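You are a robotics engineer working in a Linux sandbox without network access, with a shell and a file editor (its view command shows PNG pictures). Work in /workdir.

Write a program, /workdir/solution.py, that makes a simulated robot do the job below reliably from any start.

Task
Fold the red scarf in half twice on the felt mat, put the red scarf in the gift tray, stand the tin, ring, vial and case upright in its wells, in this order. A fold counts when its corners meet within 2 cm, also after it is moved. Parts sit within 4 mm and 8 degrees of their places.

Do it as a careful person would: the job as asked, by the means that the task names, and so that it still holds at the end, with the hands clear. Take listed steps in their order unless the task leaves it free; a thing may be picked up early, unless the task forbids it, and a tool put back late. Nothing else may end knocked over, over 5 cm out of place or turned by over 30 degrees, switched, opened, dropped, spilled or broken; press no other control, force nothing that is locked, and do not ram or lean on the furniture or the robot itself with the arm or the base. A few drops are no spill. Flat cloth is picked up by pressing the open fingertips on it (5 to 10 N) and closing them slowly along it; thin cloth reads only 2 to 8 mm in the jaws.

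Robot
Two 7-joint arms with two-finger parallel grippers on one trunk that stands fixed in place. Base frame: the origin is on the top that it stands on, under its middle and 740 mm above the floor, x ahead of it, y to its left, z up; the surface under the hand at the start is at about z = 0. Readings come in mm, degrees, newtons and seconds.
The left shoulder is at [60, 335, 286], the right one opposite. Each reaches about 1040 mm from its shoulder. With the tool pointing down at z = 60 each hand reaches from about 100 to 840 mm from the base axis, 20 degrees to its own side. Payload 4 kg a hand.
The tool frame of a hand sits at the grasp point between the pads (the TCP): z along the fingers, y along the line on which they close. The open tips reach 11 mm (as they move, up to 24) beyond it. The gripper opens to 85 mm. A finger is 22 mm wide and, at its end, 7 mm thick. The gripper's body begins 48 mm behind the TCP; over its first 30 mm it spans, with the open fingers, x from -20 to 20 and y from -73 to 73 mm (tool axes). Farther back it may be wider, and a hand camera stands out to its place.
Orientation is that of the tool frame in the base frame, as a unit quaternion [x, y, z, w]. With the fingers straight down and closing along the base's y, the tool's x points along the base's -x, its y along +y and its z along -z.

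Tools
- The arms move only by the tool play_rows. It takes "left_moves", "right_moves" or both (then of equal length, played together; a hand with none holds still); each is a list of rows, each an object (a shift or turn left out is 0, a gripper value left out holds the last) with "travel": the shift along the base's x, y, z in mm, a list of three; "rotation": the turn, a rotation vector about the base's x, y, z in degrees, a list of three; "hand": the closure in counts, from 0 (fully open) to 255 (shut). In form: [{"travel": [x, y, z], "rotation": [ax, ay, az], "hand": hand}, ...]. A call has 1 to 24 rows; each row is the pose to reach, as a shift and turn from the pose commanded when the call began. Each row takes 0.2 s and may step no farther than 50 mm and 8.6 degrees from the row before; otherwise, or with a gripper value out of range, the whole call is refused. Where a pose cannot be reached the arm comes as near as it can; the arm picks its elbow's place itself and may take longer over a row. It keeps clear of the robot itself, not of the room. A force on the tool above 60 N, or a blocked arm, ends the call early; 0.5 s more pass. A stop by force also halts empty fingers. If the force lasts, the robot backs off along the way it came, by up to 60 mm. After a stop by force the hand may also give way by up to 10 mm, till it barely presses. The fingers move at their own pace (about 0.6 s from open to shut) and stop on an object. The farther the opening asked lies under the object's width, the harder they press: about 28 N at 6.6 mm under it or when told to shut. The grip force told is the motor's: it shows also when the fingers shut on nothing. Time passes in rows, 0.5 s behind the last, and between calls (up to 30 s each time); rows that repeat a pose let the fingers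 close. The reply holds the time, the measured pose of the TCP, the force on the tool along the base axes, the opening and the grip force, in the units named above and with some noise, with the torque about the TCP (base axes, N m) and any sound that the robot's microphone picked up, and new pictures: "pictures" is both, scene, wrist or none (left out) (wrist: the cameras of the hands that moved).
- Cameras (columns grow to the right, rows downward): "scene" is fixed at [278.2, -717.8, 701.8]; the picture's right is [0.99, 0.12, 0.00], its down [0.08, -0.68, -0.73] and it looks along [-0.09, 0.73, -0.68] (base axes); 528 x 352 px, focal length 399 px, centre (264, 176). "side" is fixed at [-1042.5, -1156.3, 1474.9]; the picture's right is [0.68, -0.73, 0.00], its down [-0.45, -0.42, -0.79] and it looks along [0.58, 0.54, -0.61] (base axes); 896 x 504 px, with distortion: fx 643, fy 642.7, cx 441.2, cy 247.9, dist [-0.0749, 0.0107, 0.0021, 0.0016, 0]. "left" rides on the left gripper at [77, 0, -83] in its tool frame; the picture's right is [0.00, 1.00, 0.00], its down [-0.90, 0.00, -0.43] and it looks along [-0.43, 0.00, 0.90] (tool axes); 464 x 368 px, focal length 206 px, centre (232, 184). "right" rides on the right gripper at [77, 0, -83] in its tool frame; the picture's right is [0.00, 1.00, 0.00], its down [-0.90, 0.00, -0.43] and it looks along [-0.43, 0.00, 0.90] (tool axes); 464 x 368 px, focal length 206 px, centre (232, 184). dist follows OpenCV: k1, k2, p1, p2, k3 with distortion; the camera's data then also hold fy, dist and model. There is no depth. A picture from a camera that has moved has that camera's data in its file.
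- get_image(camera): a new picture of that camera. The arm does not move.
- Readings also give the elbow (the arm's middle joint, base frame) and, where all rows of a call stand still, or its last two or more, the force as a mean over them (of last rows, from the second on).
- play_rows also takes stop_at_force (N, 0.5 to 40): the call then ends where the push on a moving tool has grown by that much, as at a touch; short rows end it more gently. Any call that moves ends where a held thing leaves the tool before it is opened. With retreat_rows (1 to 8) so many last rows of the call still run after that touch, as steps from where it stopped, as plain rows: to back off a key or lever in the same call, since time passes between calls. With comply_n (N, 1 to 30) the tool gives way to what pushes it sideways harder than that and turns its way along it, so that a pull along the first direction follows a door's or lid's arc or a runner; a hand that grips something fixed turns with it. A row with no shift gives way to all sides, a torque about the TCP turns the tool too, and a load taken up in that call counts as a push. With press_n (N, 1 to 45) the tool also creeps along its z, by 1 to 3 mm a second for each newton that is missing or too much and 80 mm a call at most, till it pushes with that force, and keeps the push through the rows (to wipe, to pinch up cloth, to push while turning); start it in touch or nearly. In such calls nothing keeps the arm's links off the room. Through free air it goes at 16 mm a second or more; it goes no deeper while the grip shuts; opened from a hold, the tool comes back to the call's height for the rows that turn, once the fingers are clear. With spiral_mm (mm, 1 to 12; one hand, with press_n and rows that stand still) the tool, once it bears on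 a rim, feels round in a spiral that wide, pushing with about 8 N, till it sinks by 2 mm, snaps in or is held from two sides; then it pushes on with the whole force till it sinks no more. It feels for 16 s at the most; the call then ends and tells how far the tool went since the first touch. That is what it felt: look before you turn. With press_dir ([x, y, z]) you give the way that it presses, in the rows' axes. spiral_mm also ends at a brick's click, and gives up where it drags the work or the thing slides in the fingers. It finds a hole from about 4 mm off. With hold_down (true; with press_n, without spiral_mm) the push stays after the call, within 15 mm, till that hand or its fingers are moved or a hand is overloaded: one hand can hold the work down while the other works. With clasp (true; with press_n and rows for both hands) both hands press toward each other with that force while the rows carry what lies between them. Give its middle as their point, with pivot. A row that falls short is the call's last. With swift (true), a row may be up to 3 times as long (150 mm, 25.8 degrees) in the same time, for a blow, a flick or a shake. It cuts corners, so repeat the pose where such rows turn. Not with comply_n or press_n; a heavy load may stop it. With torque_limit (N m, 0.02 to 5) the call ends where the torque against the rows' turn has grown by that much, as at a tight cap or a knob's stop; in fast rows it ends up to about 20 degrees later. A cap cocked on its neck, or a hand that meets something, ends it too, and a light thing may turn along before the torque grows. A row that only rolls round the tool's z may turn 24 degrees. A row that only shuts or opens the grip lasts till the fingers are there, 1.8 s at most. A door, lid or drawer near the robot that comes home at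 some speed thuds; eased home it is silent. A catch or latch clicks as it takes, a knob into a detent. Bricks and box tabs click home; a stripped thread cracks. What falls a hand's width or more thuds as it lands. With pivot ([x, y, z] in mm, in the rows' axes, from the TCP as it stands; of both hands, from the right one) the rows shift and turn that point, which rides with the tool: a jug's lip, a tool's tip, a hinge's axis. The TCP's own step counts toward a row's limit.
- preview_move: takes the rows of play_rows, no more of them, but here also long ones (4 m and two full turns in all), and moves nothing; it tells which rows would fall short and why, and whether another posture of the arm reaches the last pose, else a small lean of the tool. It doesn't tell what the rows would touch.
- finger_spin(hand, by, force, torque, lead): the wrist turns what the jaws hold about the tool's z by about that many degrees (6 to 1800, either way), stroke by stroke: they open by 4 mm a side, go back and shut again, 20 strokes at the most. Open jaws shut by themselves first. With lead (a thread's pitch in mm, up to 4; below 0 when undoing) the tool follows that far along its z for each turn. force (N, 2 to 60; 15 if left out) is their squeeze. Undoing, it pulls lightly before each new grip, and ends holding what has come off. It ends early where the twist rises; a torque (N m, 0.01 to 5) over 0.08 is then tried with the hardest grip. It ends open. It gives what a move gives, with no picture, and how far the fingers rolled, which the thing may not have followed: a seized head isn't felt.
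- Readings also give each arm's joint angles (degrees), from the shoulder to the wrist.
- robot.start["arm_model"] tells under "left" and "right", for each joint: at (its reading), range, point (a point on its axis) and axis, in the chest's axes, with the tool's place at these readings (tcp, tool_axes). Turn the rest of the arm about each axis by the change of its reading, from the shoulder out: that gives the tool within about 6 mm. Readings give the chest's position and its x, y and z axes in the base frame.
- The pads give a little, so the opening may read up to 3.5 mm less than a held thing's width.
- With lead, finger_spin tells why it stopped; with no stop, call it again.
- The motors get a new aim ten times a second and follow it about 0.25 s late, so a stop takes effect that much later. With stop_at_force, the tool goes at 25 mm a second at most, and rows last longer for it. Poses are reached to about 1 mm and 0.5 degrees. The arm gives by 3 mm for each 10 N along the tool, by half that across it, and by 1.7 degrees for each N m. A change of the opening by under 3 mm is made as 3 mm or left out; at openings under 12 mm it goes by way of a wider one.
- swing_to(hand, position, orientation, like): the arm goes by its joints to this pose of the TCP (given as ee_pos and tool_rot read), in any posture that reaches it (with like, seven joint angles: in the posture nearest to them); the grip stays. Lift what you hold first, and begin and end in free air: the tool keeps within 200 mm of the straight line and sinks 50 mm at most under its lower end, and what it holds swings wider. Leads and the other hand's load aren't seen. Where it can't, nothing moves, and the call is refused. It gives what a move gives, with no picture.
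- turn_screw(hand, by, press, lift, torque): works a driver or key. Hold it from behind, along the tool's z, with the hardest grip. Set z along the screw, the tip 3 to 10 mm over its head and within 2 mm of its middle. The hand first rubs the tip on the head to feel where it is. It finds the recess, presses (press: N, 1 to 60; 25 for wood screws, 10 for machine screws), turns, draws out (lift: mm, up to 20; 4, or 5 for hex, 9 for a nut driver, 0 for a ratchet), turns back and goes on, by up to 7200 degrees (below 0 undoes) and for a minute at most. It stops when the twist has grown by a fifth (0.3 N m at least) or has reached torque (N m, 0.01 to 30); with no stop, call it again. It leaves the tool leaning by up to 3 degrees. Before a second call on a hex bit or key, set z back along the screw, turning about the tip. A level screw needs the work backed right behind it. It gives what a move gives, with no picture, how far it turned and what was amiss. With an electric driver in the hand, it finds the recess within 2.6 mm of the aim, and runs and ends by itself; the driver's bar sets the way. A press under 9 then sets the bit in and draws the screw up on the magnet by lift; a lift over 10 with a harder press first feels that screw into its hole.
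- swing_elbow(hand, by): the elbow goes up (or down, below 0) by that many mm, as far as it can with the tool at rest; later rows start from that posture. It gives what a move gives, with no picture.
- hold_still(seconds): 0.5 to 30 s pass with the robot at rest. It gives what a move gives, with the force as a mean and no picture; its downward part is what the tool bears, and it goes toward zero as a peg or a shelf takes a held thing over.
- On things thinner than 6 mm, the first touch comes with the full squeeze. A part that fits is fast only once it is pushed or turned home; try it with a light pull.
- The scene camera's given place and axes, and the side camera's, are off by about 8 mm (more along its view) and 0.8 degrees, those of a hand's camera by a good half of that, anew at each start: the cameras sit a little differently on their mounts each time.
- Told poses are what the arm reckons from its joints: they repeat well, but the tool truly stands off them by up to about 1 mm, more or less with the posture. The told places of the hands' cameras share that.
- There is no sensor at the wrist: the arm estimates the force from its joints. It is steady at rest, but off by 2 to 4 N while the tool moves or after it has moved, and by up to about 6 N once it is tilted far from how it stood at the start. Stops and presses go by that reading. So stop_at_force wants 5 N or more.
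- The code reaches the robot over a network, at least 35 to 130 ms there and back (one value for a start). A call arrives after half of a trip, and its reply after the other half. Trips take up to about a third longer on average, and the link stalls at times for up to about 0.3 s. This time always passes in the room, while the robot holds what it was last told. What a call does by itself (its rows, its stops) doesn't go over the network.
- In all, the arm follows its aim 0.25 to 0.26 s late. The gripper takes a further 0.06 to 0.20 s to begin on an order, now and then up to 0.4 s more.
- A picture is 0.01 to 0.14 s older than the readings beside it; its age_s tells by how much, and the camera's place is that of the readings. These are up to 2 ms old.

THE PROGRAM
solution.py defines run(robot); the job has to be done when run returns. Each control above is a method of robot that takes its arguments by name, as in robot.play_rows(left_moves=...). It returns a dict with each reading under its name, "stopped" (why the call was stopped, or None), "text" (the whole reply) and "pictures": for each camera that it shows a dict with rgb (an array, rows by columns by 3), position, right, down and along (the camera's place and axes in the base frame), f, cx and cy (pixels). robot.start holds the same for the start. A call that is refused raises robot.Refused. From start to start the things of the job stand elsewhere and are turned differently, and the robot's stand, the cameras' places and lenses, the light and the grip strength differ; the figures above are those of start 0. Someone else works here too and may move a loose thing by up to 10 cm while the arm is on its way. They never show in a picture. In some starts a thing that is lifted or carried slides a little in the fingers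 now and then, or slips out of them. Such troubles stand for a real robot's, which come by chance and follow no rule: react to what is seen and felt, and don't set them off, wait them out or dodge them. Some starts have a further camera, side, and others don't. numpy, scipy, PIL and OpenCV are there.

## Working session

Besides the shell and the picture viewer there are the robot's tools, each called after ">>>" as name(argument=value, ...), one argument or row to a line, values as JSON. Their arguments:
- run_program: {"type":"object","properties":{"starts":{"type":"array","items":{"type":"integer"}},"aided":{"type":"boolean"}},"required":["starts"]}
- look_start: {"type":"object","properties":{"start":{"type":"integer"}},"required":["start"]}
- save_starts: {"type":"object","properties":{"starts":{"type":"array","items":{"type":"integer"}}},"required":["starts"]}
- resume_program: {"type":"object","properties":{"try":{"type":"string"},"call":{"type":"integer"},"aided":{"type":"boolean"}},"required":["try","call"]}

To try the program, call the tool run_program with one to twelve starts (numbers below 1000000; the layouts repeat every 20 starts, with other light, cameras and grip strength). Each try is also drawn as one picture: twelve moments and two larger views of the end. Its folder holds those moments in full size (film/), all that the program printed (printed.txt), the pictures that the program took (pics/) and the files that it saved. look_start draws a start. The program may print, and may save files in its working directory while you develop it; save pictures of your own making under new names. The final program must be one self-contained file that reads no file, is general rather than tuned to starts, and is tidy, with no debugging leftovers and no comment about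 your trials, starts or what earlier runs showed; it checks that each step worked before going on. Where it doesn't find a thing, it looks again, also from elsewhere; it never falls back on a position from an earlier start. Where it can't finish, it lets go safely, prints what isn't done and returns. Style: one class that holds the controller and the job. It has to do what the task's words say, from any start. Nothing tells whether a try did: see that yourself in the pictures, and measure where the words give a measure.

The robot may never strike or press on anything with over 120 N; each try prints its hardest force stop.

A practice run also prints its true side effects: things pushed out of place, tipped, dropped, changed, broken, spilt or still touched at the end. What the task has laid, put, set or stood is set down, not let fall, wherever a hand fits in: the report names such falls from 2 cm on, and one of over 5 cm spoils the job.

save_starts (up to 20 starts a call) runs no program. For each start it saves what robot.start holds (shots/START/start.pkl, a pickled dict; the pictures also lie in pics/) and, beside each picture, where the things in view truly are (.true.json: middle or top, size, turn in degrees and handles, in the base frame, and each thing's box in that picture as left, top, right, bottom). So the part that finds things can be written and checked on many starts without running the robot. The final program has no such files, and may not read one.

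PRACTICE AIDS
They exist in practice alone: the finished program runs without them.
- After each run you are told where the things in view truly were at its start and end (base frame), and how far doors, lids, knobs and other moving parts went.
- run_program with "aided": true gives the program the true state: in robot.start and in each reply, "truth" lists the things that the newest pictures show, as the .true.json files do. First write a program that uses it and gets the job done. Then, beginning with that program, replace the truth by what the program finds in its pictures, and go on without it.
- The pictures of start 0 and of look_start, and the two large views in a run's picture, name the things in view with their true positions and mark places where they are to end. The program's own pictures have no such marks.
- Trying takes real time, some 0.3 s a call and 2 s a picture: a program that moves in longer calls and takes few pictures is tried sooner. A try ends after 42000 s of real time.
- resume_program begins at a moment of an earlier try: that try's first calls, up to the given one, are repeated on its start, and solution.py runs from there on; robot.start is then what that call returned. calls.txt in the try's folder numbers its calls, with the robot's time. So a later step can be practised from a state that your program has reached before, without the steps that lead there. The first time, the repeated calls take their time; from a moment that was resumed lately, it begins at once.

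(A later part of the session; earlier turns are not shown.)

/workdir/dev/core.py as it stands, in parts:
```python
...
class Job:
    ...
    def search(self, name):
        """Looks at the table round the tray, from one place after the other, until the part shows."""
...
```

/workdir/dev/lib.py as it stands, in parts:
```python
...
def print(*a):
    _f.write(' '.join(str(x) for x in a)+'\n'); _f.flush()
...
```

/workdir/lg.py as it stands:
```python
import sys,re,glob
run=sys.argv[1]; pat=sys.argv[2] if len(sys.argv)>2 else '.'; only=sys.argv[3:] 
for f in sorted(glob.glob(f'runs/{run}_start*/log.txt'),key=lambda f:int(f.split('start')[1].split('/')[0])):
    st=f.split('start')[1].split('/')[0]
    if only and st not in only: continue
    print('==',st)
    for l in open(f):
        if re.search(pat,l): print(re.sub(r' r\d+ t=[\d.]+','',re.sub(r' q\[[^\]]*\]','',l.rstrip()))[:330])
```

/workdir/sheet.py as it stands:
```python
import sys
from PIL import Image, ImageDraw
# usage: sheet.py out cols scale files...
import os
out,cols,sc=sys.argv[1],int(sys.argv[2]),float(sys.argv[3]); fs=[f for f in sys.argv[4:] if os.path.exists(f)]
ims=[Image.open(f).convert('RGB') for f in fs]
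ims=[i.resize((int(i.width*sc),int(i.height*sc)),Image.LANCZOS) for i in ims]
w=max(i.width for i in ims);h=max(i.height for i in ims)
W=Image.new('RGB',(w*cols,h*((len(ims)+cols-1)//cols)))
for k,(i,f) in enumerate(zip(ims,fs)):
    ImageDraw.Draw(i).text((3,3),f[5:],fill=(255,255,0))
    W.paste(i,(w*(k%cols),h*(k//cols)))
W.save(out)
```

```bash
cd /workdir && python3 lg.py 027 '^R|REFUSED|stopped|out of reach'
```

```text
== 0
R scarf left [398.7,353.0,0.0] mount [-3.5,-0.8,3.6,0.1,-0.3,0.3]
R scarf right [399.9,353.7,-0.0] mount [-0.1,-1.7,1.4,0.6,-0.2,0.2]
R pinch {'left': 2.0, 'right': 2.0}
R lay1 [[153,183],[157,-178],[155,-186],[162,175]] d [-9,8] [2,8]
R seen [156.3,176.9] [154.2,-180.9] shift [0.0,2.0]
R flip [[3,0],[3,6],[1,-3],[-7,-3]] z [4,3,4,4] max 13 top 34 op 0.25
R spot [[-24,0],[-20,-4],[-25,3],[-19,9]]
R pinch {'right': 2.4}
R spot [[-31,-4],[1,11],[-21,3],[-16,3]]
R pinch {'right': 2.4}
R tray [[13,-8],[-12,9],[2,-1],[-2,1]] z [20,4,9,11] max 34 top 50 op 0.2
R insert [292.2,-184.1,0.0,0.0,0.0,-0.1] [292.0, -77.0, 15.0]
R plan tin [83,-224] [270,180,30]
[87 pick ] r[81.5,-218.5,38.1] F[2,-1,0] w66.4 g0 tin[125,-253,12]y-163t0 stopped in row 9 (right hand): the force on the tool changed by as much as was asked; the commanded pose now lies on the row's line, as far along as the tool got
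R plan tin [81,-224] [270,180,30]
R plan tin [125,-253] [240,180,30]
R in_hand tin seen [-0.9,0.3,0.0,0.0,0.0,0.0] 0.63 true [0.0,0.5,0.4] tilt 0 yaw -163.0
R in_hand tin seen [-1.5,0.3,0.0,0.0,0.0,0.0] 0.78 true [0.3,-0.1,0.4] tilt 0 yaw 137.0
R seated tin seen [0.1,-1.8,0.0,0.0,0.0,0.0] 0.48 true [0.8,-1.8,0.5] tilt 0 yaw 137.0
R END tin [0,0,0] tilt 0 yaw 137.0
R plan ring [187,-310] [195,180,24]
R in_hand ring seen [-0.2,0.8,0.0,0.0,0.0,0.0] 1.0 true [0.1,0.3,-0.0] tilt 0 yaw 2.0
[121 seat ] r[314.6,-184.3,81.2] F[2,0,-1] w24.8 g0 ring[308,-185,21]y-14t0 stopped in row 1 (right hand): the held thing left the tool; the commanded pose is now the measured one
R seated ring seen [-1.3,-0.8,0.0,0.0,0.0,0.0] 1.0 true [-0.7,-0.9,0.0] tilt 0 yaw -14.0
R plan ring [410,-220] [150,180,0]
R plan ring [5,35] [270,180,36]
[155 approach ] r[3.7,40.4,169.5] F[0,0,0] w48.0 g0 right hand out of reach, approached as far as the arm can: row 1 (row 1: the arm would meet the robot's body; short by 3.0 mm and 0.0 degrees)
R plan ring [12,40] [255,180,27]
R plan ring [3,35] [270,180,36]
R plan ring [12,39] [255,180,30]
R plan ring [3,36] [270,180,33]
R END ring [-2,1,0] tilt 0 yaw -14.0
R FAIL RuntimeError: the ring does not keep still
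== 2
R scarf left [399.5,152.2,-0.0] mount [0.8,1.4,6.2,0.1,-0.3,0.3]
R scarf right [399.9,153.7,0.0] mount [-7.4,2.5,1.3,-0.1,0.1,0.4]
R pinch {'left': 2.1, 'right': 2.1}
R lay1 [[154,185],[156,-175],[159,-180],[157,180]] d [-3,5] [-3,5]
R seen [153.9,181.2] [156.6,-176.8] shift [0.0,2.0]
R flip [[1,-5],[0,6],[2,0],[-3,-1]] z [5,3,4,4] max 11 top 24 op 0.25
R spot [[-25,2],[-16,-5],[-22,-2],[-19,2]]
R pinch {'right': 4.5}
R tray [[10,-8],[-3,6],[-2,4],[-4,-2]] z [12,4,4,10] max 21 top 35 op 0.22
R insert [292.4,-383.8,0.0,0.0,0.0,-0.1] [292.0, -277.0, 15.0]
R plan tin [545,-533] [270,180,0]
R in_hand tin seen [-0.4,-0.4,0.0,0.0,0.0,0.0] 0.69 true [0.0,0.1,0.1] tilt 0 yaw -57.0
R in_hand tin seen [-0.6,0.4,0.0,0.0,0.0,0.0] 0.51 true [-0.3,0.1,-0.5] tilt 1 yaw -147.0
R seated tin seen [-0.5,-1.9,0.0,0.0,0.0,0.0] 0.55 true [-0.4,-2.1,0.5] tilt 0 yaw -146.0
R END tin [-1,0,0] tilt 0 yaw -146.0
R plan ring [161,-541] [90,180,6]
R END ring [-148,-156,-8] tilt 0 yaw -142.0
R FAIL RuntimeError: the ring does not keep still
== 4
R scarf left [400.4,53.4,0.1] mount [-7.1,1.3,-6.6,0.1,-0.1,-0.5]
R scarf right [400.1,53.3,0.1] mount [-4.3,-2.8,-4.4,0.1,-0.3,-0.5]
R pinch {'left': 2.0, 'right': 1.5}
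R lay1 [[150,184],[156,-177],[158,-182],[158,177]] d [-8,7] [-2,5]
R seen [153.8,179.2] [155.4,-179.2] shift [0.0,2.0]
R flip [[0,0],[2,6],[1,-4],[-4,-2]] z [5,3,3,4] max 9 top 25 op 0.25
R spot [[-22,0],[-19,-5],[-25,2],[-20,4]]
R pinch {'right': 2.8}
R spot [[-30,2],[-18,7],[-18,-2],[-23,5]]
R pinch {'right': 3.2}
R tray [[19,20],[-46,-50],[11,15],[16,15]] z [6,4,4,8] max 96 top 48 op 0.2
R insert [292.2,-484.7,0.0,0.0,0.0,0.0] [292.0, -377.0, 15.0]
R plan tin [566,-610] [240,180,0]
R in_hand tin seen [1.9,5.9,0.0,0.0,0.0,0.0] 0.24 true [0.1,1.4,-10.4] tilt 1 yaw 147.0
[91 seat ] r[413.7,-513.6,81.0] F[0,0,0] w40.8 g0 S[[372,-252,6],[307,-322,4],[364,-258,4],[369,-258,7]] top47 op0.2 tin[445,-559,13]y147t0 tray[287,-376,15]y-91t0 stopped in row 7 (right hand): the held thing left the tool; the commanded pose is now the measured one
R seated tin seen [2.3,-1.7,0.0,0.0,0.0,0.0] 0.13 true [78.8,-74.4,-7.5] tilt 0 yaw 147.0
R plan tin [444,-559] [270,180,0]
R in_hand tin seen [-0.0,-0.8,0.0,0.0,0.0,0.0] 0.73 true [0.3,0.3,0.5] tilt 0 yaw 147.0
R in_hand tin seen [-1.1,-0.4,0.0,0.0,0.0,0.0] 0.4 true [-0.3,0.0,-0.0] tilt 0 yaw 57.0
[112 seat ] r[366.7,-483.8,45.4] F[-1,0,0] w49.2 g16 S[[372,-252,6],[307,-321,4],[364,-258,4],[369,-258,7]] top47 op0.2 tin[366,-484,28]y57t5 stopped in row 5 (right hand): the force on the tool changed by as much as was asked; the commanded pose now lies on the row's line, as far along as the tool got
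[113 seat ] r[364.3,-486.6,37.3] F[-2,0,0] w49.2 g16 S[[376,-254,6],[311,-323,4],[368,-260,4],[373,-259,7]] top47 op0.2 tin[364,-486,22]y56t3 tray[292,-378,15]y-91t0 the right tool went since the first touch: [-2.1, -2.6, -6.3] stopped in row 3 (right hand): it sank and bears again, or is held from two sides; the commanded pose 
R seated tin seen [-2.7,-4.6,0.0,0.0,0.0,0.0] 0.3 true [-2.2,-4.4,0.5] tilt 0 yaw 56.0
R END tin [-3,-1,0] tilt 0 yaw 56.0
R FAIL RuntimeError: the tin is not in sight
== 9
R scarf left [350.0,-96.4,-0.1] mount [4.3,0.3,5.9,-0.5,-0.8,0.1]
R scarf right [351.2,-95.9,-0.1] mount [-1.9,5.3,-2.3,0.3,-0.3,0.2]
R pinch {'left': 2.0, 'right': 2.0}
R lay1 [[149,185],[160,-175],[159,-183],[160,177]] d [-11,8] [1,8]
R seen [155.5,180.1] [158.7,-179.7] shift [0.0,2.0]
R flip [[0,-1],[7,8],[5,-1],[-11,-7]] z [4,4,4,4] max 23 top 26 op 0.25
R spot [[-20,4],[-19,-8],[-24,0],[-17,16]]
R pinch {'right': 2.0}
R tray [[4,5],[-1,-6],[1,9],[-4,-7]] z [18,4,13,10] max 18 top 45 op 0.21
R insert [243.6,-634.2,0.0,0.0,0.0,-0.2] [242.0, -527.0, 15.0]
R plan tin [13,-747] [90,180,0]
R in_hand tin seen [0.7,-0.2,0.0,0.0,0.0,0.0] 0.72 true [-0.2,-0.7,0.1] tilt 0 yaw 102.0
R in_hand tin seen [2.9,-0.1,0.0,0.0,0.0,0.0] 0.51 true [-0.1,-0.5,-4.6] tilt 0 yaw -169.0
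[83 seat ] r[317.0,-634.6,42.3] F[1,0,1] w48.8 g25 S[[328,-404,18],[322,-415,4],[324,-400,13],[319,-416,10]] top45 op0.21 tin[318,-635,21]y-169t0 stopped in row 6 (right hand): the force on the tool changed by as much as was asked; the commanded pose now lies on the row's line, as far along as the tool got
R seated tin seen [0.4,-2.4,0.0,0.0,0.0,0.0] 0.49 true [-0.6,-2.6,0.5] tilt 0 yaw -169.0
R END tin [-3,-1,0] tilt 0 yaw -169.0
R plan ring [230,-785] [270,180,0]
R in_hand ring seen [1.9,-3.8,0.0,0.0,0.0,0.0] 0.59 true [-0.1,0.7,0.4] tilt 0 yaw 176.0
R in_hand ring seen [-0.5,-0.3,0.0,0.0,0.0,0.0] 0.77 true [-0.1,0.2,-0.1] tilt 0 yaw 86.0
[103 seat ] r[260.5,-634.5,40.0] F[1,0,2] w32.0 g25 tin[317,-636,21]y-169t0 ring[260,-634,21]y86t0 tray[246,-528,15]y-91t0 stopped in row 7 (right hand): the force on the tool changed by as much as was asked; the commanded pose now lies on the row's line, as far along as the tool got
R seated ring seen [0.9,0.1,0.0,0.0,0.0,0.0] 1.0 true [-0.1,0.2,0.0] tilt 0 yaw 86.0
R END ring [-2,1,0] tilt 0 yaw 86.0
R plan vial [88,-676] [90,180,0]
R in_hand vial seen [0.2,-0.0,0.0,0.0,0.0,0.0] 0.81 true [-0.5,-0.2,-0.5] tilt 0 yaw -38.0
R in_hand vial seen [1.2,-0.8,0.0,0.0,0.0,0.0] 0.86 true [0.2,0.2,0.2] tilt 1 yaw 51.0
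R seated vial seen [2.1,-1.9,0.0,0.0,0.0,0.0] 0.45 true [-0.1,0.1,0.0] tilt 0 yaw 52.0
R END vial [-2,1,0] tilt 0 yaw 52.0
R plan case [466,-747] [268,180,0]
[139 pick ] r[465.9,-744.7,80.4] F[2,-2,1] w37.2 g0 case[465,-746,15]y-92t0 stopped in row 3 (right hand): the held thing left the tool; the commanded pose is now the measured one
R plan case [468,-747] [268,180,0]
R in_hand case seen [0.4,-0.5,0.0,0.0,0.0,-0.3] 0.83 true [-0.3,-0.5,-0.1] tilt 0 yaw -92.0
R in_hand case seen [0.7,-0.3,0.0,0.0,0.0,1.5] 0.67 true [-0.7,0.8,-0.4] tilt 0 yaw -179.0
[159 seat ] r[166.4,-634.2,46.6] F[1,0,4] w43.6 g24 case[166,-634,30]y-180t1 stopped in row 5 (right hand): the force on the tool changed by as much as was asked; the commanded pose now lies on the row's line, as far along as the tool got
[160 seat ] r[168.6,-632.5,38.8] F[-1,0,1] w43.2 g25 S[[332,-407,18],[327,-417,4],[328,-402,12],[323,-418,9]] top44 op0.21 tin[319,-635,21]y-169t0 ring[261,-633,21]y86t0 vial[218,-633,29]y52t0 case[168,-632,23]y-180t0 tray[248,-527,15]y-91t0 the right tool went since the first touch: [2.1, 1.6, -7.9] stopped in row 3 (right hand
R seated case seen [2.7,0.6,0.0,0.0,0.0,0.2] 0.82 true [1.4,1.0,0.5] tilt 0 yaw -180.0
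R END case [-3,1,0] tilt 0 yaw -180.0
== 12
R scarf left [349.7,3.3,0.1] mount [0.9,-0.6,-12.4,-0.0,-0.2,0.0]
R scarf right [349.7,3.3,0.1] mount [-1.3,-3.4,-6.5,-0.3,0.6,-0.1]
R pinch {'left': 2.0, 'right': 2.0}
R lay1 [[158,180],[155,-180],[158,-183],[159,177]] d [-1,3] [-3,3]
R seen [157.7,177.3] [157.4,-180.4] shift [0.0,2.0]
R flip [[1,0],[1,2],[3,-3],[-4,0]] z [5,3,4,4] max 8 top 24 op 0.25
R spot [[-20,0],[-19,-1],[-23,1],[-16,4]]
R pinch {'right': 2.8}
R spot [[-26,1],[-22,8],[-22,2],[-19,6]]
R pinch {'right': 2.8}
R tray [[0,2],[0,0],[1,2],[-2,-4]] z [5,4,6,10] max 8 top 42 op 0.2
R insert [242.2,-535.1,0.0,0.0,0.0,-0.0] [242.0, -427.0, 15.0]
R plan tin [74,-615] [90,180,0]
R in_hand tin seen [0.3,0.2,0.0,0.0,0.0,0.0] 0.8 true [0.5,1.1,0.2] tilt 0 yaw 163.0
R in_hand tin seen [-0.6,0.1,0.0,0.0,0.0,0.0] 0.56 true [-0.1,1.0,-0.5] tilt 1 yaw -107.0
R seated tin seen [-0.2,-2.6,0.0,0.0,0.0,0.0] 0.35 true [-0.2,-1.9,0.5] tilt 0 yaw -107.0
R END tin [-1,0,0] tilt 0 yaw -107.0
R FAIL RuntimeError: the tin is not in sight
== 16
R scarf left [399.8,302.7,0.1] mount [-3.9,-2.1,-1.3,-0.6,0.5,0.4]
R scarf right [400.5,303.8,0.0] mount [-2.8,3.9,3.8,0.5,-0.6,0.3]
R pinch {'left': 1.9, 'right': 1.9}
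R lay1 [[158,181],[157,-179],[160,-183],[160,177]] d [-2,4] [-3,4]
R seen [158.0,178.8] [158.1,-179.4] shift [0.0,2.0]
R flip [[4,-2],[1,4],[2,0],[-6,-2]] z [4,3,4,4] max 10 top 25 op 0.26
R spot [[-24,1],[-18,-1],[-22,2],[-18,9]]
R pinch {'right': 1.9}
R tray [[7,-10],[-8,11],[2,-4],[-2,2]] z [7,5,4,9] max 26 top 32 op 0.22
R insert [292.9,-233.9,0.0,0.0,0.0,-0.1] [292.0, -127.0, 15.0]
R plan tin [237,-346] [150,180,15]
R in_hand tin seen [0.1,-0.0,0.0,0.0,0.0,0.0] 0.74 true [-0.6,-0.1,0.4] tilt 0 yaw -85.0
R in_hand tin seen [0.4,0.3,0.0,0.0,0.0,0.0] 0.43 true [-0.4,-0.3,0.2] tilt 1 yaw -55.0
R seated tin seen [0.2,-1.9,0.0,0.0,0.0,0.0] 0.18 true [0.1,-2.0,0.5] tilt 0 yaw -56.0
R END tin [0,0,0] tilt 0 yaw -56.0
R FAIL RuntimeError: the tin is not in sight
== 720
R scarf left [400.1,352.8,0.0] mount [0.4,0.5,3.1,-0.3,0.1,-0.2]
R scarf right [399.4,353.5,0.0] mount [-0.7,1.4,-6.5,0.3,-0.8,-0.1]
R insert [292.1,-184.0,0.0,0.0,0.0,-0.1] [292.0, -77.0, 15.0]
R plan tin [83,-225] [270,180,30]
R in_hand tin seen [0.8,-0.1,0.0,0.0,0.0,0.0] 0.53 true [-0.1,0.1,0.1] tilt 0 yaw -163.0
R in_hand tin seen [-0.1,0.4,0.0,0.0,0.0,0.0] 0.53 true [0.3,-0.4,-0.5] tilt 0 yaw 107.0
R seated tin seen [0.1,-2.5,0.0,0.0,0.0,0.0] 0.38 true [0.9,-2.9,0.5] tilt 0 yaw 107.0
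R END tin [0,0,0] tilt 0 yaw 107.0
R plan ring [183,-309] [225,180,27]
R in_hand ring seen [-0.2,-0.1,0.0,0.0,0.0,0.0] 1.0 true [-0.4,0.2,-0.0] tilt 0 yaw 3.0
R in_hand ring seen [-0.3,-0.0,0.0,0.0,0.0,0.0] 1.0 true [0.6,-0.7,0.3] tilt 0 yaw -41.0
[65 seat ] r[316.1,-184.8,50.5] F[2,0,1] w31.2 g17 ring[309,-185,28]y-42t0 stopped in row 5 (right hand): the force on the tool changed by as much as was asked; the commanded pose now lies on the row's line, as far along as the tool got
[66 seat ] r[316.7,-183.4,43.0] F[3,0,2] w31.2 g17 tin[367,-185,21]y107t0 ring[310,-184,21]y-43t0 tray[293,-78,15]y-90t0 the right tool went since the first touch: [0.7, 1.0, -7.1] stopped in row 3 (right hand): it sank and bears again, or is held from two sides; the commanded pose is now the measured one
R seated ring seen [-0.0,0.4,0.0,0.0,0.0,0.0] 1.0 true [0.4,0.0,0.0] tilt 0 yaw -43.0
R END ring [0,1,0] tilt 0 yaw -43.0
R plan vial [99,-139] [270,180,12]
R in_hand vial seen [0.4,-0.6,0.0,0.0,0.0,0.0] 0.79 true [0.5,-0.4,0.5] tilt 0 yaw -26.0
R in_hand vial seen [-0.2,-0.0,0.0,0.0,0.0,0.0] 0.97 true [0.6,-0.1,0.2] tilt 0 yaw -115.0
[91 seat ] r[269.0,-183.8,43.3] F[2,-1,2] w22.8 g18 vial[265,-184,29]y-115t0 stopped in row 7 (right hand): the force on the tool changed by as much as was asked; the commanded pose now lies on the row's line, as far along as the tool got
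R seated vial seen [0.6,-0.3,0.0,0.0,0.0,0.0] 0.93 true [0.4,-0.0,0.0] tilt 0 yaw -115.0
R END vial [0,1,0] tilt 0 yaw -115.0
R plan case [393,-306] [226,180,9]
R in_hand case seen [0.3,-0.1,0.0,0.0,0.0,-0.0] 0.65 true [0.1,-0.6,-0.3] tilt 0 yaw -133.0
R in_hand case seen [-0.4,-0.4,0.0,0.0,0.0,-1.1] 0.53 true [-0.4,-0.3,-0.3] tilt 0 yaw -180.0
[110 seat ] r[217.2,-183.9,45.2] F[1,0,1] w43.3 g18 case[215,-184,24]y180t3 stopped in row 6 (right hand): the force on the tool changed by as much as was asked; the commanded pose now lies on the row's line, as far along as the tool got
R seated case seen [0.6,-1.5,0.0,0.0,0.0,0.2] 0.81 true [0.9,-1.1,0.5] tilt 0 yaw -180.0
R END case [1,0,0] tilt 0 yaw -180.0
== 723
R scarf left [400.1,352.8,-0.0] mount [2.5,-0.7,0.6,0.1,0.0,-0.3]
R scarf right [399.5,352.5,0.1] mount [-1.1,3.4,9.6,0.1,-0.0,-0.3]
R insert [292.0,-184.5,0.0,0.0,0.0,0.1] [292.0, -77.0, 15.0]
R plan tin [21,-241] [270,180,33]
R in_hand tin seen [0.7,-0.4,0.0,0.0,0.0,0.0] 0.54 true [-0.5,1.0,0.6] tilt 0 yaw 1.0
R in_hand tin seen [-1.1,0.2,0.0,0.0,0.0,0.0] 0.83 true [-0.1,0.4,-0.2] tilt 1 yaw -88.0
R seated tin seen [-0.3,-1.7,0.0,0.0,0.0,0.0] 0.59 true [1.0,-1.6,0.5] tilt 0 yaw -88.0
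R END tin [0,0,0] tilt 0 yaw -88.0
R plan ring [322,-288] [255,180,0]
R in_hand ring seen [0.0,-0.5,0.0,0.0,0.0,0.0] 0.67 true [0.1,0.0,-0.1] tilt 0 yaw 90.0
R in_hand ring seen [0.7,-0.5,0.0,0.0,0.0,0.0] 0.74 true [-0.2,-0.4,-0.4] tilt 1 yaw 15.0
R seated ring seen [-0.3,0.1,0.0,0.0,0.0,0.0] 1.0 true [-0.5,0.5,0.0] tilt 0 yaw 16.0
R END ring [-2,2,0] tilt 0 yaw 16.0
R plan vial [373,-270] [270,180,0]
R in_hand vial seen [-0.6,0.7,0.0,0.0,0.0,0.0] 0.63 true [0.1,0.4,0.2] tilt 0 yaw -58.0
R in_hand vial seen [2.7,-0.8,0.0,0.0,0.0,0.0] 0.74 true [0.6,-0.5,-2.7] tilt 0 yaw -147.0
[84 seat ] r[264.7,-184.2,43.5] F[0,0,0] w22.4 g34 vial[265,-185,29]y-146t0 stopped in row 7 (right hand): the force on the tool changed by as much as was asked; the commanded pose now lies on the row's line, as far along as the tool got
R seated vial seen [1.8,-1.9,0.0,0.0,0.0,0.0] 0.52 true [0.5,0.5,0.0] tilt 0 yaw -146.0
R END vial [0,2,0] tilt 0 yaw -146.0
R plan case [110,-138] [275,180,12]
R in_hand case seen [0.9,1.0,0.0,0.0,0.0,0.9] 0.58 true [-0.2,-0.1,0.0] tilt 0 yaw 102.0
R in_hand case seen [0.6,-0.8,0.0,0.0,0.0,0.3] 0.43 true [-0.0,-0.1,-0.1] tilt 0 yaw 0.0
[103 seat ] r[217.0,-184.2,41.2] F[0,1,1] w42.0 g21 case[215,-185,23]y0t1 stopped in row 7 (right hand): the force on the tool changed by as much as was asked; the commanded pose now lies on the row's line, as far along as the tool got
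R seated case seen [-0.4,-0.2,0.0,0.0,0.0,-0.1] 1.0 true [-0.0,0.6,0.5] tilt 0 yaw 0.0
R END case [-1,2,0] tilt 0 yaw 0.0
== 726
R scarf left [400.1,-46.6,0.0] mount [1.0,-1.3,1.3,-0.1,-0.2,0.0]
R scarf right [400.3,-47.2,-0.0] mount [0.8,-2.9,-2.7,0.0,0.1,0.5]
R insert [292.7,-584.5,0.0,0.0,0.0,-0.2] [292.0, -477.0, 15.0]
R plan tin [268,-767] [270,180,0]
R in_hand tin seen [0.7,-0.1,0.0,0.0,0.0,0.0] 0.83 true [0.1,0.6,-0.2] tilt 0 yaw 86.0
R in_hand tin seen [-0.7,-0.4,0.0,0.0,0.0,0.0] 0.45 true [0.2,0.4,0.2] tilt 0 yaw -5.0
R seated tin seen [0.3,-3.9,0.0,0.0,0.0,0.0] 0.46 true [0.3,-3.2,0.5] tilt 0 yaw -5.0
R END tin [0,-1,0] tilt 0 yaw -5.0
R FAIL RuntimeError: the tin is not in sight
== 730
R scarf left [399.5,353.1,0.1] mount [-1.4,-0.4,-9.3,-0.2,-0.1,0.1]
R scarf right [399.3,352.7,-0.1] mount [-1.4,2.6,-1.8,-0.6,0.1,0.4]
R insert [291.2,-184.8,0.0,0.0,0.0,-0.0] [292.0, -77.0, 15.0]
R plan tin [592,-301] [270,180,0]
R in_hand tin seen [-0.8,-0.7,0.0,0.0,0.0,0.0] 0.78 true [-0.0,0.9,-0.3] tilt 0 yaw 20.0
R in_hand tin seen [-1.1,-0.6,0.0,0.0,0.0,0.0] 0.45 true [0.0,0.7,-0.1] tilt 1 yaw -70.0
R seated tin seen [-1.5,-2.4,0.0,0.0,0.0,0.0] 0.32 true [-0.2,-2.1,0.5] tilt 0 yaw -70.0
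R END tin [-1,0,0] tilt 0 yaw -70.0
R FAIL RuntimeError: the tin is not in sight
== 737
R scarf left [400.5,354.2,0.0] mount [-0.1,-3.0,4.6,-0.0,-0.1,-0.0]
R scarf right [399.8,354.2,0.1] mount [2.8,0.7,-12.7,0.5,-0.1,0.1]
R insert [292.5,-183.1,0.0,0.0,0.0,-0.1] [292.0, -77.0, 15.0]
R plan tin [339,-332] [270,180,0]
R in_hand tin seen [0.2,-0.1,0.0,0.0,0.0,0.0] 0.64 true [0.6,-0.0,0.2] tilt 0 yaw 129.0
R in_hand tin seen [-0.2,1.1,0.0,0.0,0.0,0.0] 0.42 true [0.2,0.3,-0.2] tilt 0 yaw 39.0
R seated tin seen [0.3,-0.9,0.0,0.0,0.0,0.0] 0.44 true [0.5,-1.8,0.5] tilt 0 yaw 39.0
R END tin [1,1,0] tilt 0 yaw 39.0
R plan ring [110,-186] [270,180,21]
R in_hand ring seen [0.0,3.0,0.0,0.0,0.0,0.0] 1.0 true [-0.2,-1.7,-2.3] tilt 1 yaw 131.0
R in_hand ring seen [2.6,0.8,0.0,0.0,0.0,0.0] 1.0 true [-1.5,0.4,-1.4] tilt 1 yaw 44.0
[65 seat ] r[314.5,-182.9,52.5] F[1,0,0] w30.7 g21 ring[308,-183,29]y44t1 stopped in row 3 (right hand): the force on the tool changed by as much as was asked; the commanded pose now lies on the row's line, as far along as the tool got
[66 seat ] r[314.1,-184.2,43.9] F[1,0,-2] w30.7 g21 tin[365,-185,21]y39t0 ring[307,-184,21]y44t0 tray[291,-79,15]y-90t0 the right tool went since the first touch: [-0.4, -1.3, -8.3] stopped in row 3 (right hand): it sank and bears again, or is held from two sides; the commanded pose is now the measured one
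R seated ring seen [-1.5,-0.0,0.0,0.0,0.0,0.0] 1.0 true [-2.0,-0.9,0.0] tilt 0 yaw 44.0
R END ring [0,2,0] tilt 0 yaw 44.0
R plan vial [527,-280] [270,180,0]
R in_hand vial seen [-0.2,0.9,0.0,0.0,0.0,0.0] 0.84 true [0.3,-0.8,0.2] tilt 0 yaw -107.0
R in_hand vial seen [0.8,1.0,0.0,0.0,0.0,0.0] 0.87 true [0.2,0.0,0.3] tilt 0 yaw 163.0
[89 seat ] r[264.6,-182.7,49.7] F[2,-1,2] w22.8 g22 vial[265,-183,37]y163t1 stopped in row 4 (right hand): the force on the tool changed by as much as was asked; the commanded pose now lies on the row's line, as far along as the tool got
[90 seat ] r[262.1,-183.0,41.6] F[2,-2,2] w22.8 g22 tin[365,-184,21]y39t0 ring[307,-183,21]y43t0 vial[262,-183,29]y167t0 tray[291,-77,15]y-91t0 the right tool went since the first touch: [-2.7, -0.3, -7.7] stopped in row 3 (right hand): it sank and bears again, or is held from two sides; the commanded pose is now the measured on
R seated vial seen [-2.6,0.5,0.0,0.0,0.0,0.0] 0.53 true [-3.0,0.1,0.0] tilt 0 yaw 167.0
R END vial [-2,1,0] tilt 0 yaw 167.0
R plan case [196,-324] [216,180,27]
R in_hand case seen [-0.3,0.4,0.0,0.0,0.0,2.4] 0.76 true [-0.9,-0.7,0.3] tilt 0 yaw -143.0
R in_hand case seen [-1.1,0.5,0.0,0.0,0.0,1.2] 0.89 true [-1.7,0.2,0.3] tilt 0 yaw 180.0
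[109 seat ] r[222.0,-182.9,49.3] F[1,0,-1] w43.2 g21 case[215,-183,31]y180t0 stopped in row 4 (right hand): the force on the tool changed by as much as was asked; the commanded pose now lies on the row's line, as far along as the tool got
[110 seat ] r[219.6,-183.4,42.0] F[0,0,-1] w43.2 g21 tin[365,-185,21]y39t0 vial[263,-184,29]y167t0 case[212,-183,24]y180t4 tray[292,-78,15]y-91t0 the right tool went since the first touch: [-2.5, -0.5, -7.3] stopped in row 3 (right hand): it sank and bears again, or is held from two sides; the commanded pose is now the measured 
R seated case seen [-2.3,1.1,0.0,0.0,0.0,-0.4] 0.98 true [-2.5,-0.0,0.5] tilt 0 yaw 180.0
R END case [-2,2,0] tilt 0 yaw 180.0
== 738
R scarf left [350.3,353.6,0.0] mount [-0.3,3.4,3.4,-0.5,0.1,0.1]
R scarf right [350.1,354.8,0.2] mount [-2.5,-0.8,0.1,-0.1,0.2,0.4]
R insert [243.7,-183.5,0.0,0.0,0.0,-0.2] [242.0, -78.0, 15.0]
R plan tin [374,-300] [270,180,0]
[40 pick ] r[373.4,-303.5,80.7] F[1,0,-1] w42.8 g0 tin[371,-305,13]y-100t0 stopped in row 3 (right hand): the held thing left the tool; the commanded pose is now the measured one
R plan tin [374,-302] [270,180,0]
R in_hand tin seen [-1.2,-0.1,0.0,0.0,0.0,0.0] 0.77 true [-0.4,0.0,0.3] tilt 0 yaw -101.0
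R in_hand tin seen [-0.9,1.1,0.0,0.0,0.0,0.0] 0.43 true [-2.8,-0.5,0.9] tilt 1 yaw 169.0
R seated tin seen [-1.4,-0.6,0.0,0.0,0.0,0.0] 0.42 true [-2.7,-1.3,0.5] tilt 0 yaw 169.0
R END tin [-1,1,0] tilt 0 yaw 169.0
R plan ring [192,-350] [150,180,24]
R in_hand ring seen [0.9,-0.3,0.0,0.0,0.0,0.0] 1.0 true [-3.0,0.4,0.2] tilt 0 yaw 142.0
R in_hand ring seen [1.4,0.9,0.0,0.0,0.0,0.0] 1.0 true [-2.4,-0.9,-0.1] tilt 0 yaw 172.0
[79 seat ] r[265.3,-184.0,50.9] F[2,0,2] w31.5 g18 ring[257,-184,28]y171t0 stopped in row 5 (right hand): the force on the tool changed by as much as was asked; the commanded pose now lies on the row's line, as far along as the tool got
[80 seat ] r[264.4,-181.9,42.9] F[3,0,3] w30.8 g14 tin[312,-183,20]y168t0 ring[255,-183,22]y165t2 tray[241,-77,15]y-91t0 the right tool went since the first touch: [-1.1, 1.7, -6.5] stopped in row 3 (right hand): it sank and bears again, or is held from two sides; the commanded pose is now the measured one
R seated ring seen [-4.3,2.8,0.0,0.0,0.0,0.0] 1.0 true [-5.2,0.5,0.0] tilt 0 yaw 165.0
R plan ring [83,-27] [150,180,3]
R END ring [-2,1,0] tilt 0 yaw 165.0
R FAIL RuntimeError: the ring is not in sight
```

```bash
cd /workdir
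cat > dev/tc.py <<'E'
import sys,re,glob,json,numpy as np
# time course of scarf corners in the transfer, along/across the diagonal, relative to the TCP
run=sys.argv[1]; only=sys.argv[2:]
for f in sorted(glob.glob(f'runs/{run}_start*/log.txt'),key=lambda f:int(f.split('start')[1].split('/')[0])):
    st=f.split('start')[1].split('/')[0]
    if only and st not in only: continue
    on=False; S=None; out=[]
    for l in open(f):
        m=re.search(r' S(\[\[.*?\]\]) top(\d+)',l)
        if m: S=np.array(json.loads(m[1])); top=m[2]
        if l.startswith('R flip'): on=True
        if l.startswith('R tray'): on=False
        p=re.search(r' r(\[.*?\]) F(\[.*?\]) w([\d.]+)',l)
        if on and m and p:
            P=np.array(json.loads(p[1])); d=S-P; u=np.array([-1,1])/2**.5; v=np.array([-1,-1])/2**.5
            D=max(np.linalg.norm(a-b) for a in S for b in S)
            out.append(f"  {l.split(']')[0][1:]:18s} z{P[2]:.0f} w{p[3]:5s} F{p[2]} a{np.round(d[:,:2]@u).astype(int)} l{np.round(d[:,:2]@v).astype(int)} z{S[:,2]} D{D:.0f} top{top}")
    if out: print('==',st); print('\n'.join(out))
E
python3 dev/tc.py 027 0 2 16 12; python3 sheet.py /tmp/a.png 4 0.9 $(for s in 0 2 4 12; do ls runs/027_start$s/v*stow*png | head -3; ls runs/027_start$s/v*stow*png | tail -1; done)
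```

```text
== 0
  48 pinch           z16 w85.2  F[3,0,1] a[-25 -21 -26 -20] l[ 1 -4  4 10] z[4 3 4 4] D13 top35
  50 pinch           z27 w22.8  F[-1,-2,17] a[-27 -13 -21 -15] l[-3 -3  3  6] z[21  3  3 17] D23 top36
  51 pinch           z27 w3.6   F[0,0,11] a[-27  -4 -21 -12] l[-7  1  2  1] z[24  4 11 12] D32 top45
  52 pinch           z27 w2.4   F[-1,-2,13] a[-28  -3 -21 -12] l[0 0 0 0] z[25  3 11 13] D33 top43
  53 stow_scarf      z67 w2.4   F[3,0,1] a[-27 -23 -21 -12] l[0 9 0 1] z[65  5 50 52] D61 top81
  54 stow_scarf      z67 w2.4   F[3,1,1] a[-27 -23 -21 -12] l[ 0 10  0  0] z[64  5 50 52] D60 top81
  55 stow_scarf      z30 w2.4   F[0,0,0] a[-27   2 -21 -12] l[ 0 10  1  1] z[28  6 13 15] D38 top45
  56 stow_scarf      z30 w35.6  F[0,1,0] a[-29   2 -20 -15] l[-4 11  1  1] z[23  6 13 11] D38 top40
  57 stow_scarf      z110 w35.6  F[1,0,-2] a[-30   2 -20 -15] l[-5 10  0  2] z[22  6 13 12] D39 top40
  58 stow_scarf      z130 w84.8  F[0,1,0] a[-31   1 -21 -16] l[-5 10  1  2] z[22  6 13 12] D39 top40
  60 pinch           z17 w84.8  F[1,0,0] a[-31   0 -21 -16] l[-2 12  3  4] z[22  6 13 12] D38 top40
  61 pinch           z14 w85.6  F[-1,-4,11] a[-31   1 -21 -16] l[-3 12  3  4] z[22  6 13 12] D39 top40
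  62 pinch           z27 w18.4  F[-2,-2,13] a[-30  -1 -20 -15] l[-8  7 -3 -1] z[21  6 12 11] D36 top41
  63 pinch           z27 w9.6   F[0,-1,11] a[-30   0 -20 -14] l[-7  3  2  2] z[20  6 12 11] D34 top42
  64 pinch           z27 w2.4   F[0,-2,13] a[-30   1 -20 -14] l[0 0 0 0] z[20  5 11 11] D35 top46
  65 stow_scarf      z67 w2.4   F[0,0,1] a[-30   1 -20 -15] l[0 0 0 0] z[60 45 51 50] D35 top79
  67 stow_scarf      z300 w2.4   F[1,-2,-1] a[-29   2 -19 -14] l[-1 -1 -1 -1] z[292 278 284 283] D34 top309
  68 stow_scarf      z300 w2.4   F[1,0,1] a[-29   1 -19 -14] l[0 0 0 0] z[293 278 284 283] D34 top309
  69 stow_scarf      z300 w2.4   F[1,0,1] a[-30   2 -19 -14] l[0 0 0 1] z[293 278 284 283] D35 top309
  70 stow_scarf      z30 w2.4   F[1,0,1] a[-29   2 -20 -15] l[0 0 0 0] z[23  9 15 14] D34 top52
  71 stow_scarf      z31 w35.2  F[1,0,1] a[-30   0 -17 -13] l[1 6 3 5] z[20  4  9 11] D34 top50
== 2
  50 pinch           z24 w52.5  F[-4,-2,17] a[-23 -12 -19 -16] l[ 1 -1  1  5] z[15  4 10 14] D15 top24
  51 pinch           z27 w14.1  F[-2,-2,9] a[-16   0  -2  -7] l[-6  1 -1  6] z[10  4  3 13] D18 top33
  52 pinch           z27 w4.5   F[-1,-2,8] a[-15   1   0  -5] l[-1  0 -1  0] z[13  5  4 10] D18 top37
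  53 stow_scarf      z71 w2.1   F[0,1,-1] a[-15   1   0  -5] l[0 0 0 0] z[56 48 47 54] D18 top78
  54 stow_scarf      z71 w2.1   F[0,0,-1] a[-16   1   0  -4] l[0 0 0 0] z[56 48 47 54] D19 top78
  55 stow_scarf      z300 w2.1   F[0,2,0] a[-16   1   0  -5] l[ 0 -1  0 -1] z[285 278 277 283] D18 top307
  56 stow_scarf      z300 w2.1   F[0,1,0] a[-15   1   1  -5] l[0 0 0 0] z[285 277 276 283] D18 top306
  57 stow_scarf      z300 w2.1   F[0,1,0] a[-15   1   0  -5] l[0 0 0 0] z[285 277 276 283] D18 top306
  58 stow_scarf      z31 w2.1   F[1,0,-1] a[-15   1   0  -5] l[0 0 0 0] z[16  9  8 14] D18 top39
  59 stow_scarf      z31 w35.1  F[1,0,-1] a[-19   0  -2  -5] l[ 0 -1  0  5] z[12  4  4 10] D21 top35
== 12
  50 pinch           z26 w28.8  F[-4,-1,21] a[-14 -12 -18 -12] l[-4  0 -2 -3] z[ 8  3 10 10] D9 top26
  51 pinch           z27 w9.2   F[-1,-3,12] a[-18  -8 -15  -9] l[-3  5  0  3] z[12  3 11 18] D15 top34
  52 pinch           z27 w2.8   F[-2,0,11] a[-18  -7 -15  -9] l[0 2 1 1] z[11  3 12 19] D16 top36
  53 stow_scarf      z69 w2.0   F[1,0,0] a[-18 -44 -15  -9] l[0 5 0 0] z[53  3 54 61] D68 top76
  54 stow_scarf      z69 w2.0   F[1,0,0] a[-17 -44 -14  -9] l[0 5 1 0] z[53  3 54 61] D68 top76
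  55 stow_scarf      z31 w2.0   F[-1,1,2] a[-17 -15 -14  -9] l[0 5 1 0] z[15  3 16 23] D22 top38
  56 stow_scarf      z31 w34.7  F[-1,1,2] a[-18 -15 -16 -12] l[ 0  5 -1  2] z[ 6  3  6 12] D10 top33
  57 stow_scarf      z110 w34.7  F[0,1,0] a[-19 -15 -15 -12] l[-3  4 -2  2] z[ 7  3  7 12] D10 top33
  62 pinch           z26 w38.4  F[-4,-4,31] a[-22 -21 -22 -17] l[-2  4 -1  2] z[ 4  3  5 11] D9 top34
  63 pinch           z27 w13.2  F[-2,0,14] a[-18 -18 -21 -15] l[-2  1  1  2] z[ 4  6  8 11] D9 top35
  64 pinch           z27 w2.8   F[-4,-1,14] a[-19 -19 -21 -16] l[0 1 0 0] z[ 6  5  8 12] D8 top38
  65 stow_scarf      z69 w2.8   F[0,0,-1] a[-20 -19 -22 -15] l[0 0 0 0] z[48 49 50 54] D8 top79
  66 stow_scarf      z68 w2.8   F[0,0,-1] a[-20 -19 -22 -15] l[0 0 0 0] z[47 49 50 53] D8 top78
  67 stow_scarf      z301 w2.8   F[1,0,0] a[-20 -20 -22 -16] l[0 1 1 0] z[280 281 282 286] D8 top309
  68 stow_scarf      z299 w2.8   F[1,1,0] a[1 0 0 1] l[-19 -19 -22 -15] z[278 279 280 284] D8 top307
  69 stow_scarf      z300 w2.8   F[2,0,-1] a[3 2 1 1] l[-19 -19 -22 -15] z[279 280 282 285] D8 top308
  70 stow_scarf      z300 w2.8   F[2,0,-1] a[3 2 2 2] l[-19 -19 -22 -15] z[279 280 282 285] D8 top308
  71 stow_scarf      z31 w2.8   F[-2,-1,0] a[1 0 0 1] l[-18 -18 -21 -15] z[10 11 12 16] D8 top47
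  72 stow_scarf      z31 w34.7  F[0,0,-1] a[3 1 2 0] l[-21 -19 -21 -15] z[ 5  4  6 10] D8 top42
== 16
  50 pinch           z28 w12.2  F[-4,-4,18] a[-20   3 -14  -8] l[-5  6  7 -2] z[ 9  3  4 12] D26 top34
  51 pinch           z28 w1.9   F[-4,-3,17] a[-19   3 -14  -6] l[0 0 0 0] z[8 3 3 9] D22 top36
  52 stow_scarf      z65 w1.9   F[1,-2,1] a[-19   3 -14  -7] l[1 0 1 0] z[45 37 40 46] D23 top72
  53 stow_scarf      z64 w1.9   F[0,-2,1] a[-18   3 -15  -6] l[1 0 0 0] z[45 37 40 46] D23 top71
  54 stow_scarf      z299 w1.9   F[0,0,2] a[-19   3 -14  -6] l[0 0 0 0] z[280 272 275 281] D23 top306
  55 stow_scarf      z301 w1.9   F[-1,0,1] a[-18   3 -15  -6] l[ 1 -1  0  0] z[281 273 276 282] D23 top308
  56 stow_scarf      z300 w1.9   F[-1,0,1] a[-19   2 -14  -7] l[0 0 0 0] z[281 273 276 282] D23 top307
  57 stow_scarf      z31 w1.9   F[-1,0,1] a[-19   2 -15  -6] l[0 0 0 0] z[12  4  7 13] D23 top38
  58 stow_scarf      z32 w35.3  F[-1,1,1] a[-22   4 -14  -7] l[ 2 -2  1  0] z[7 5 4 9] D26 top32
```

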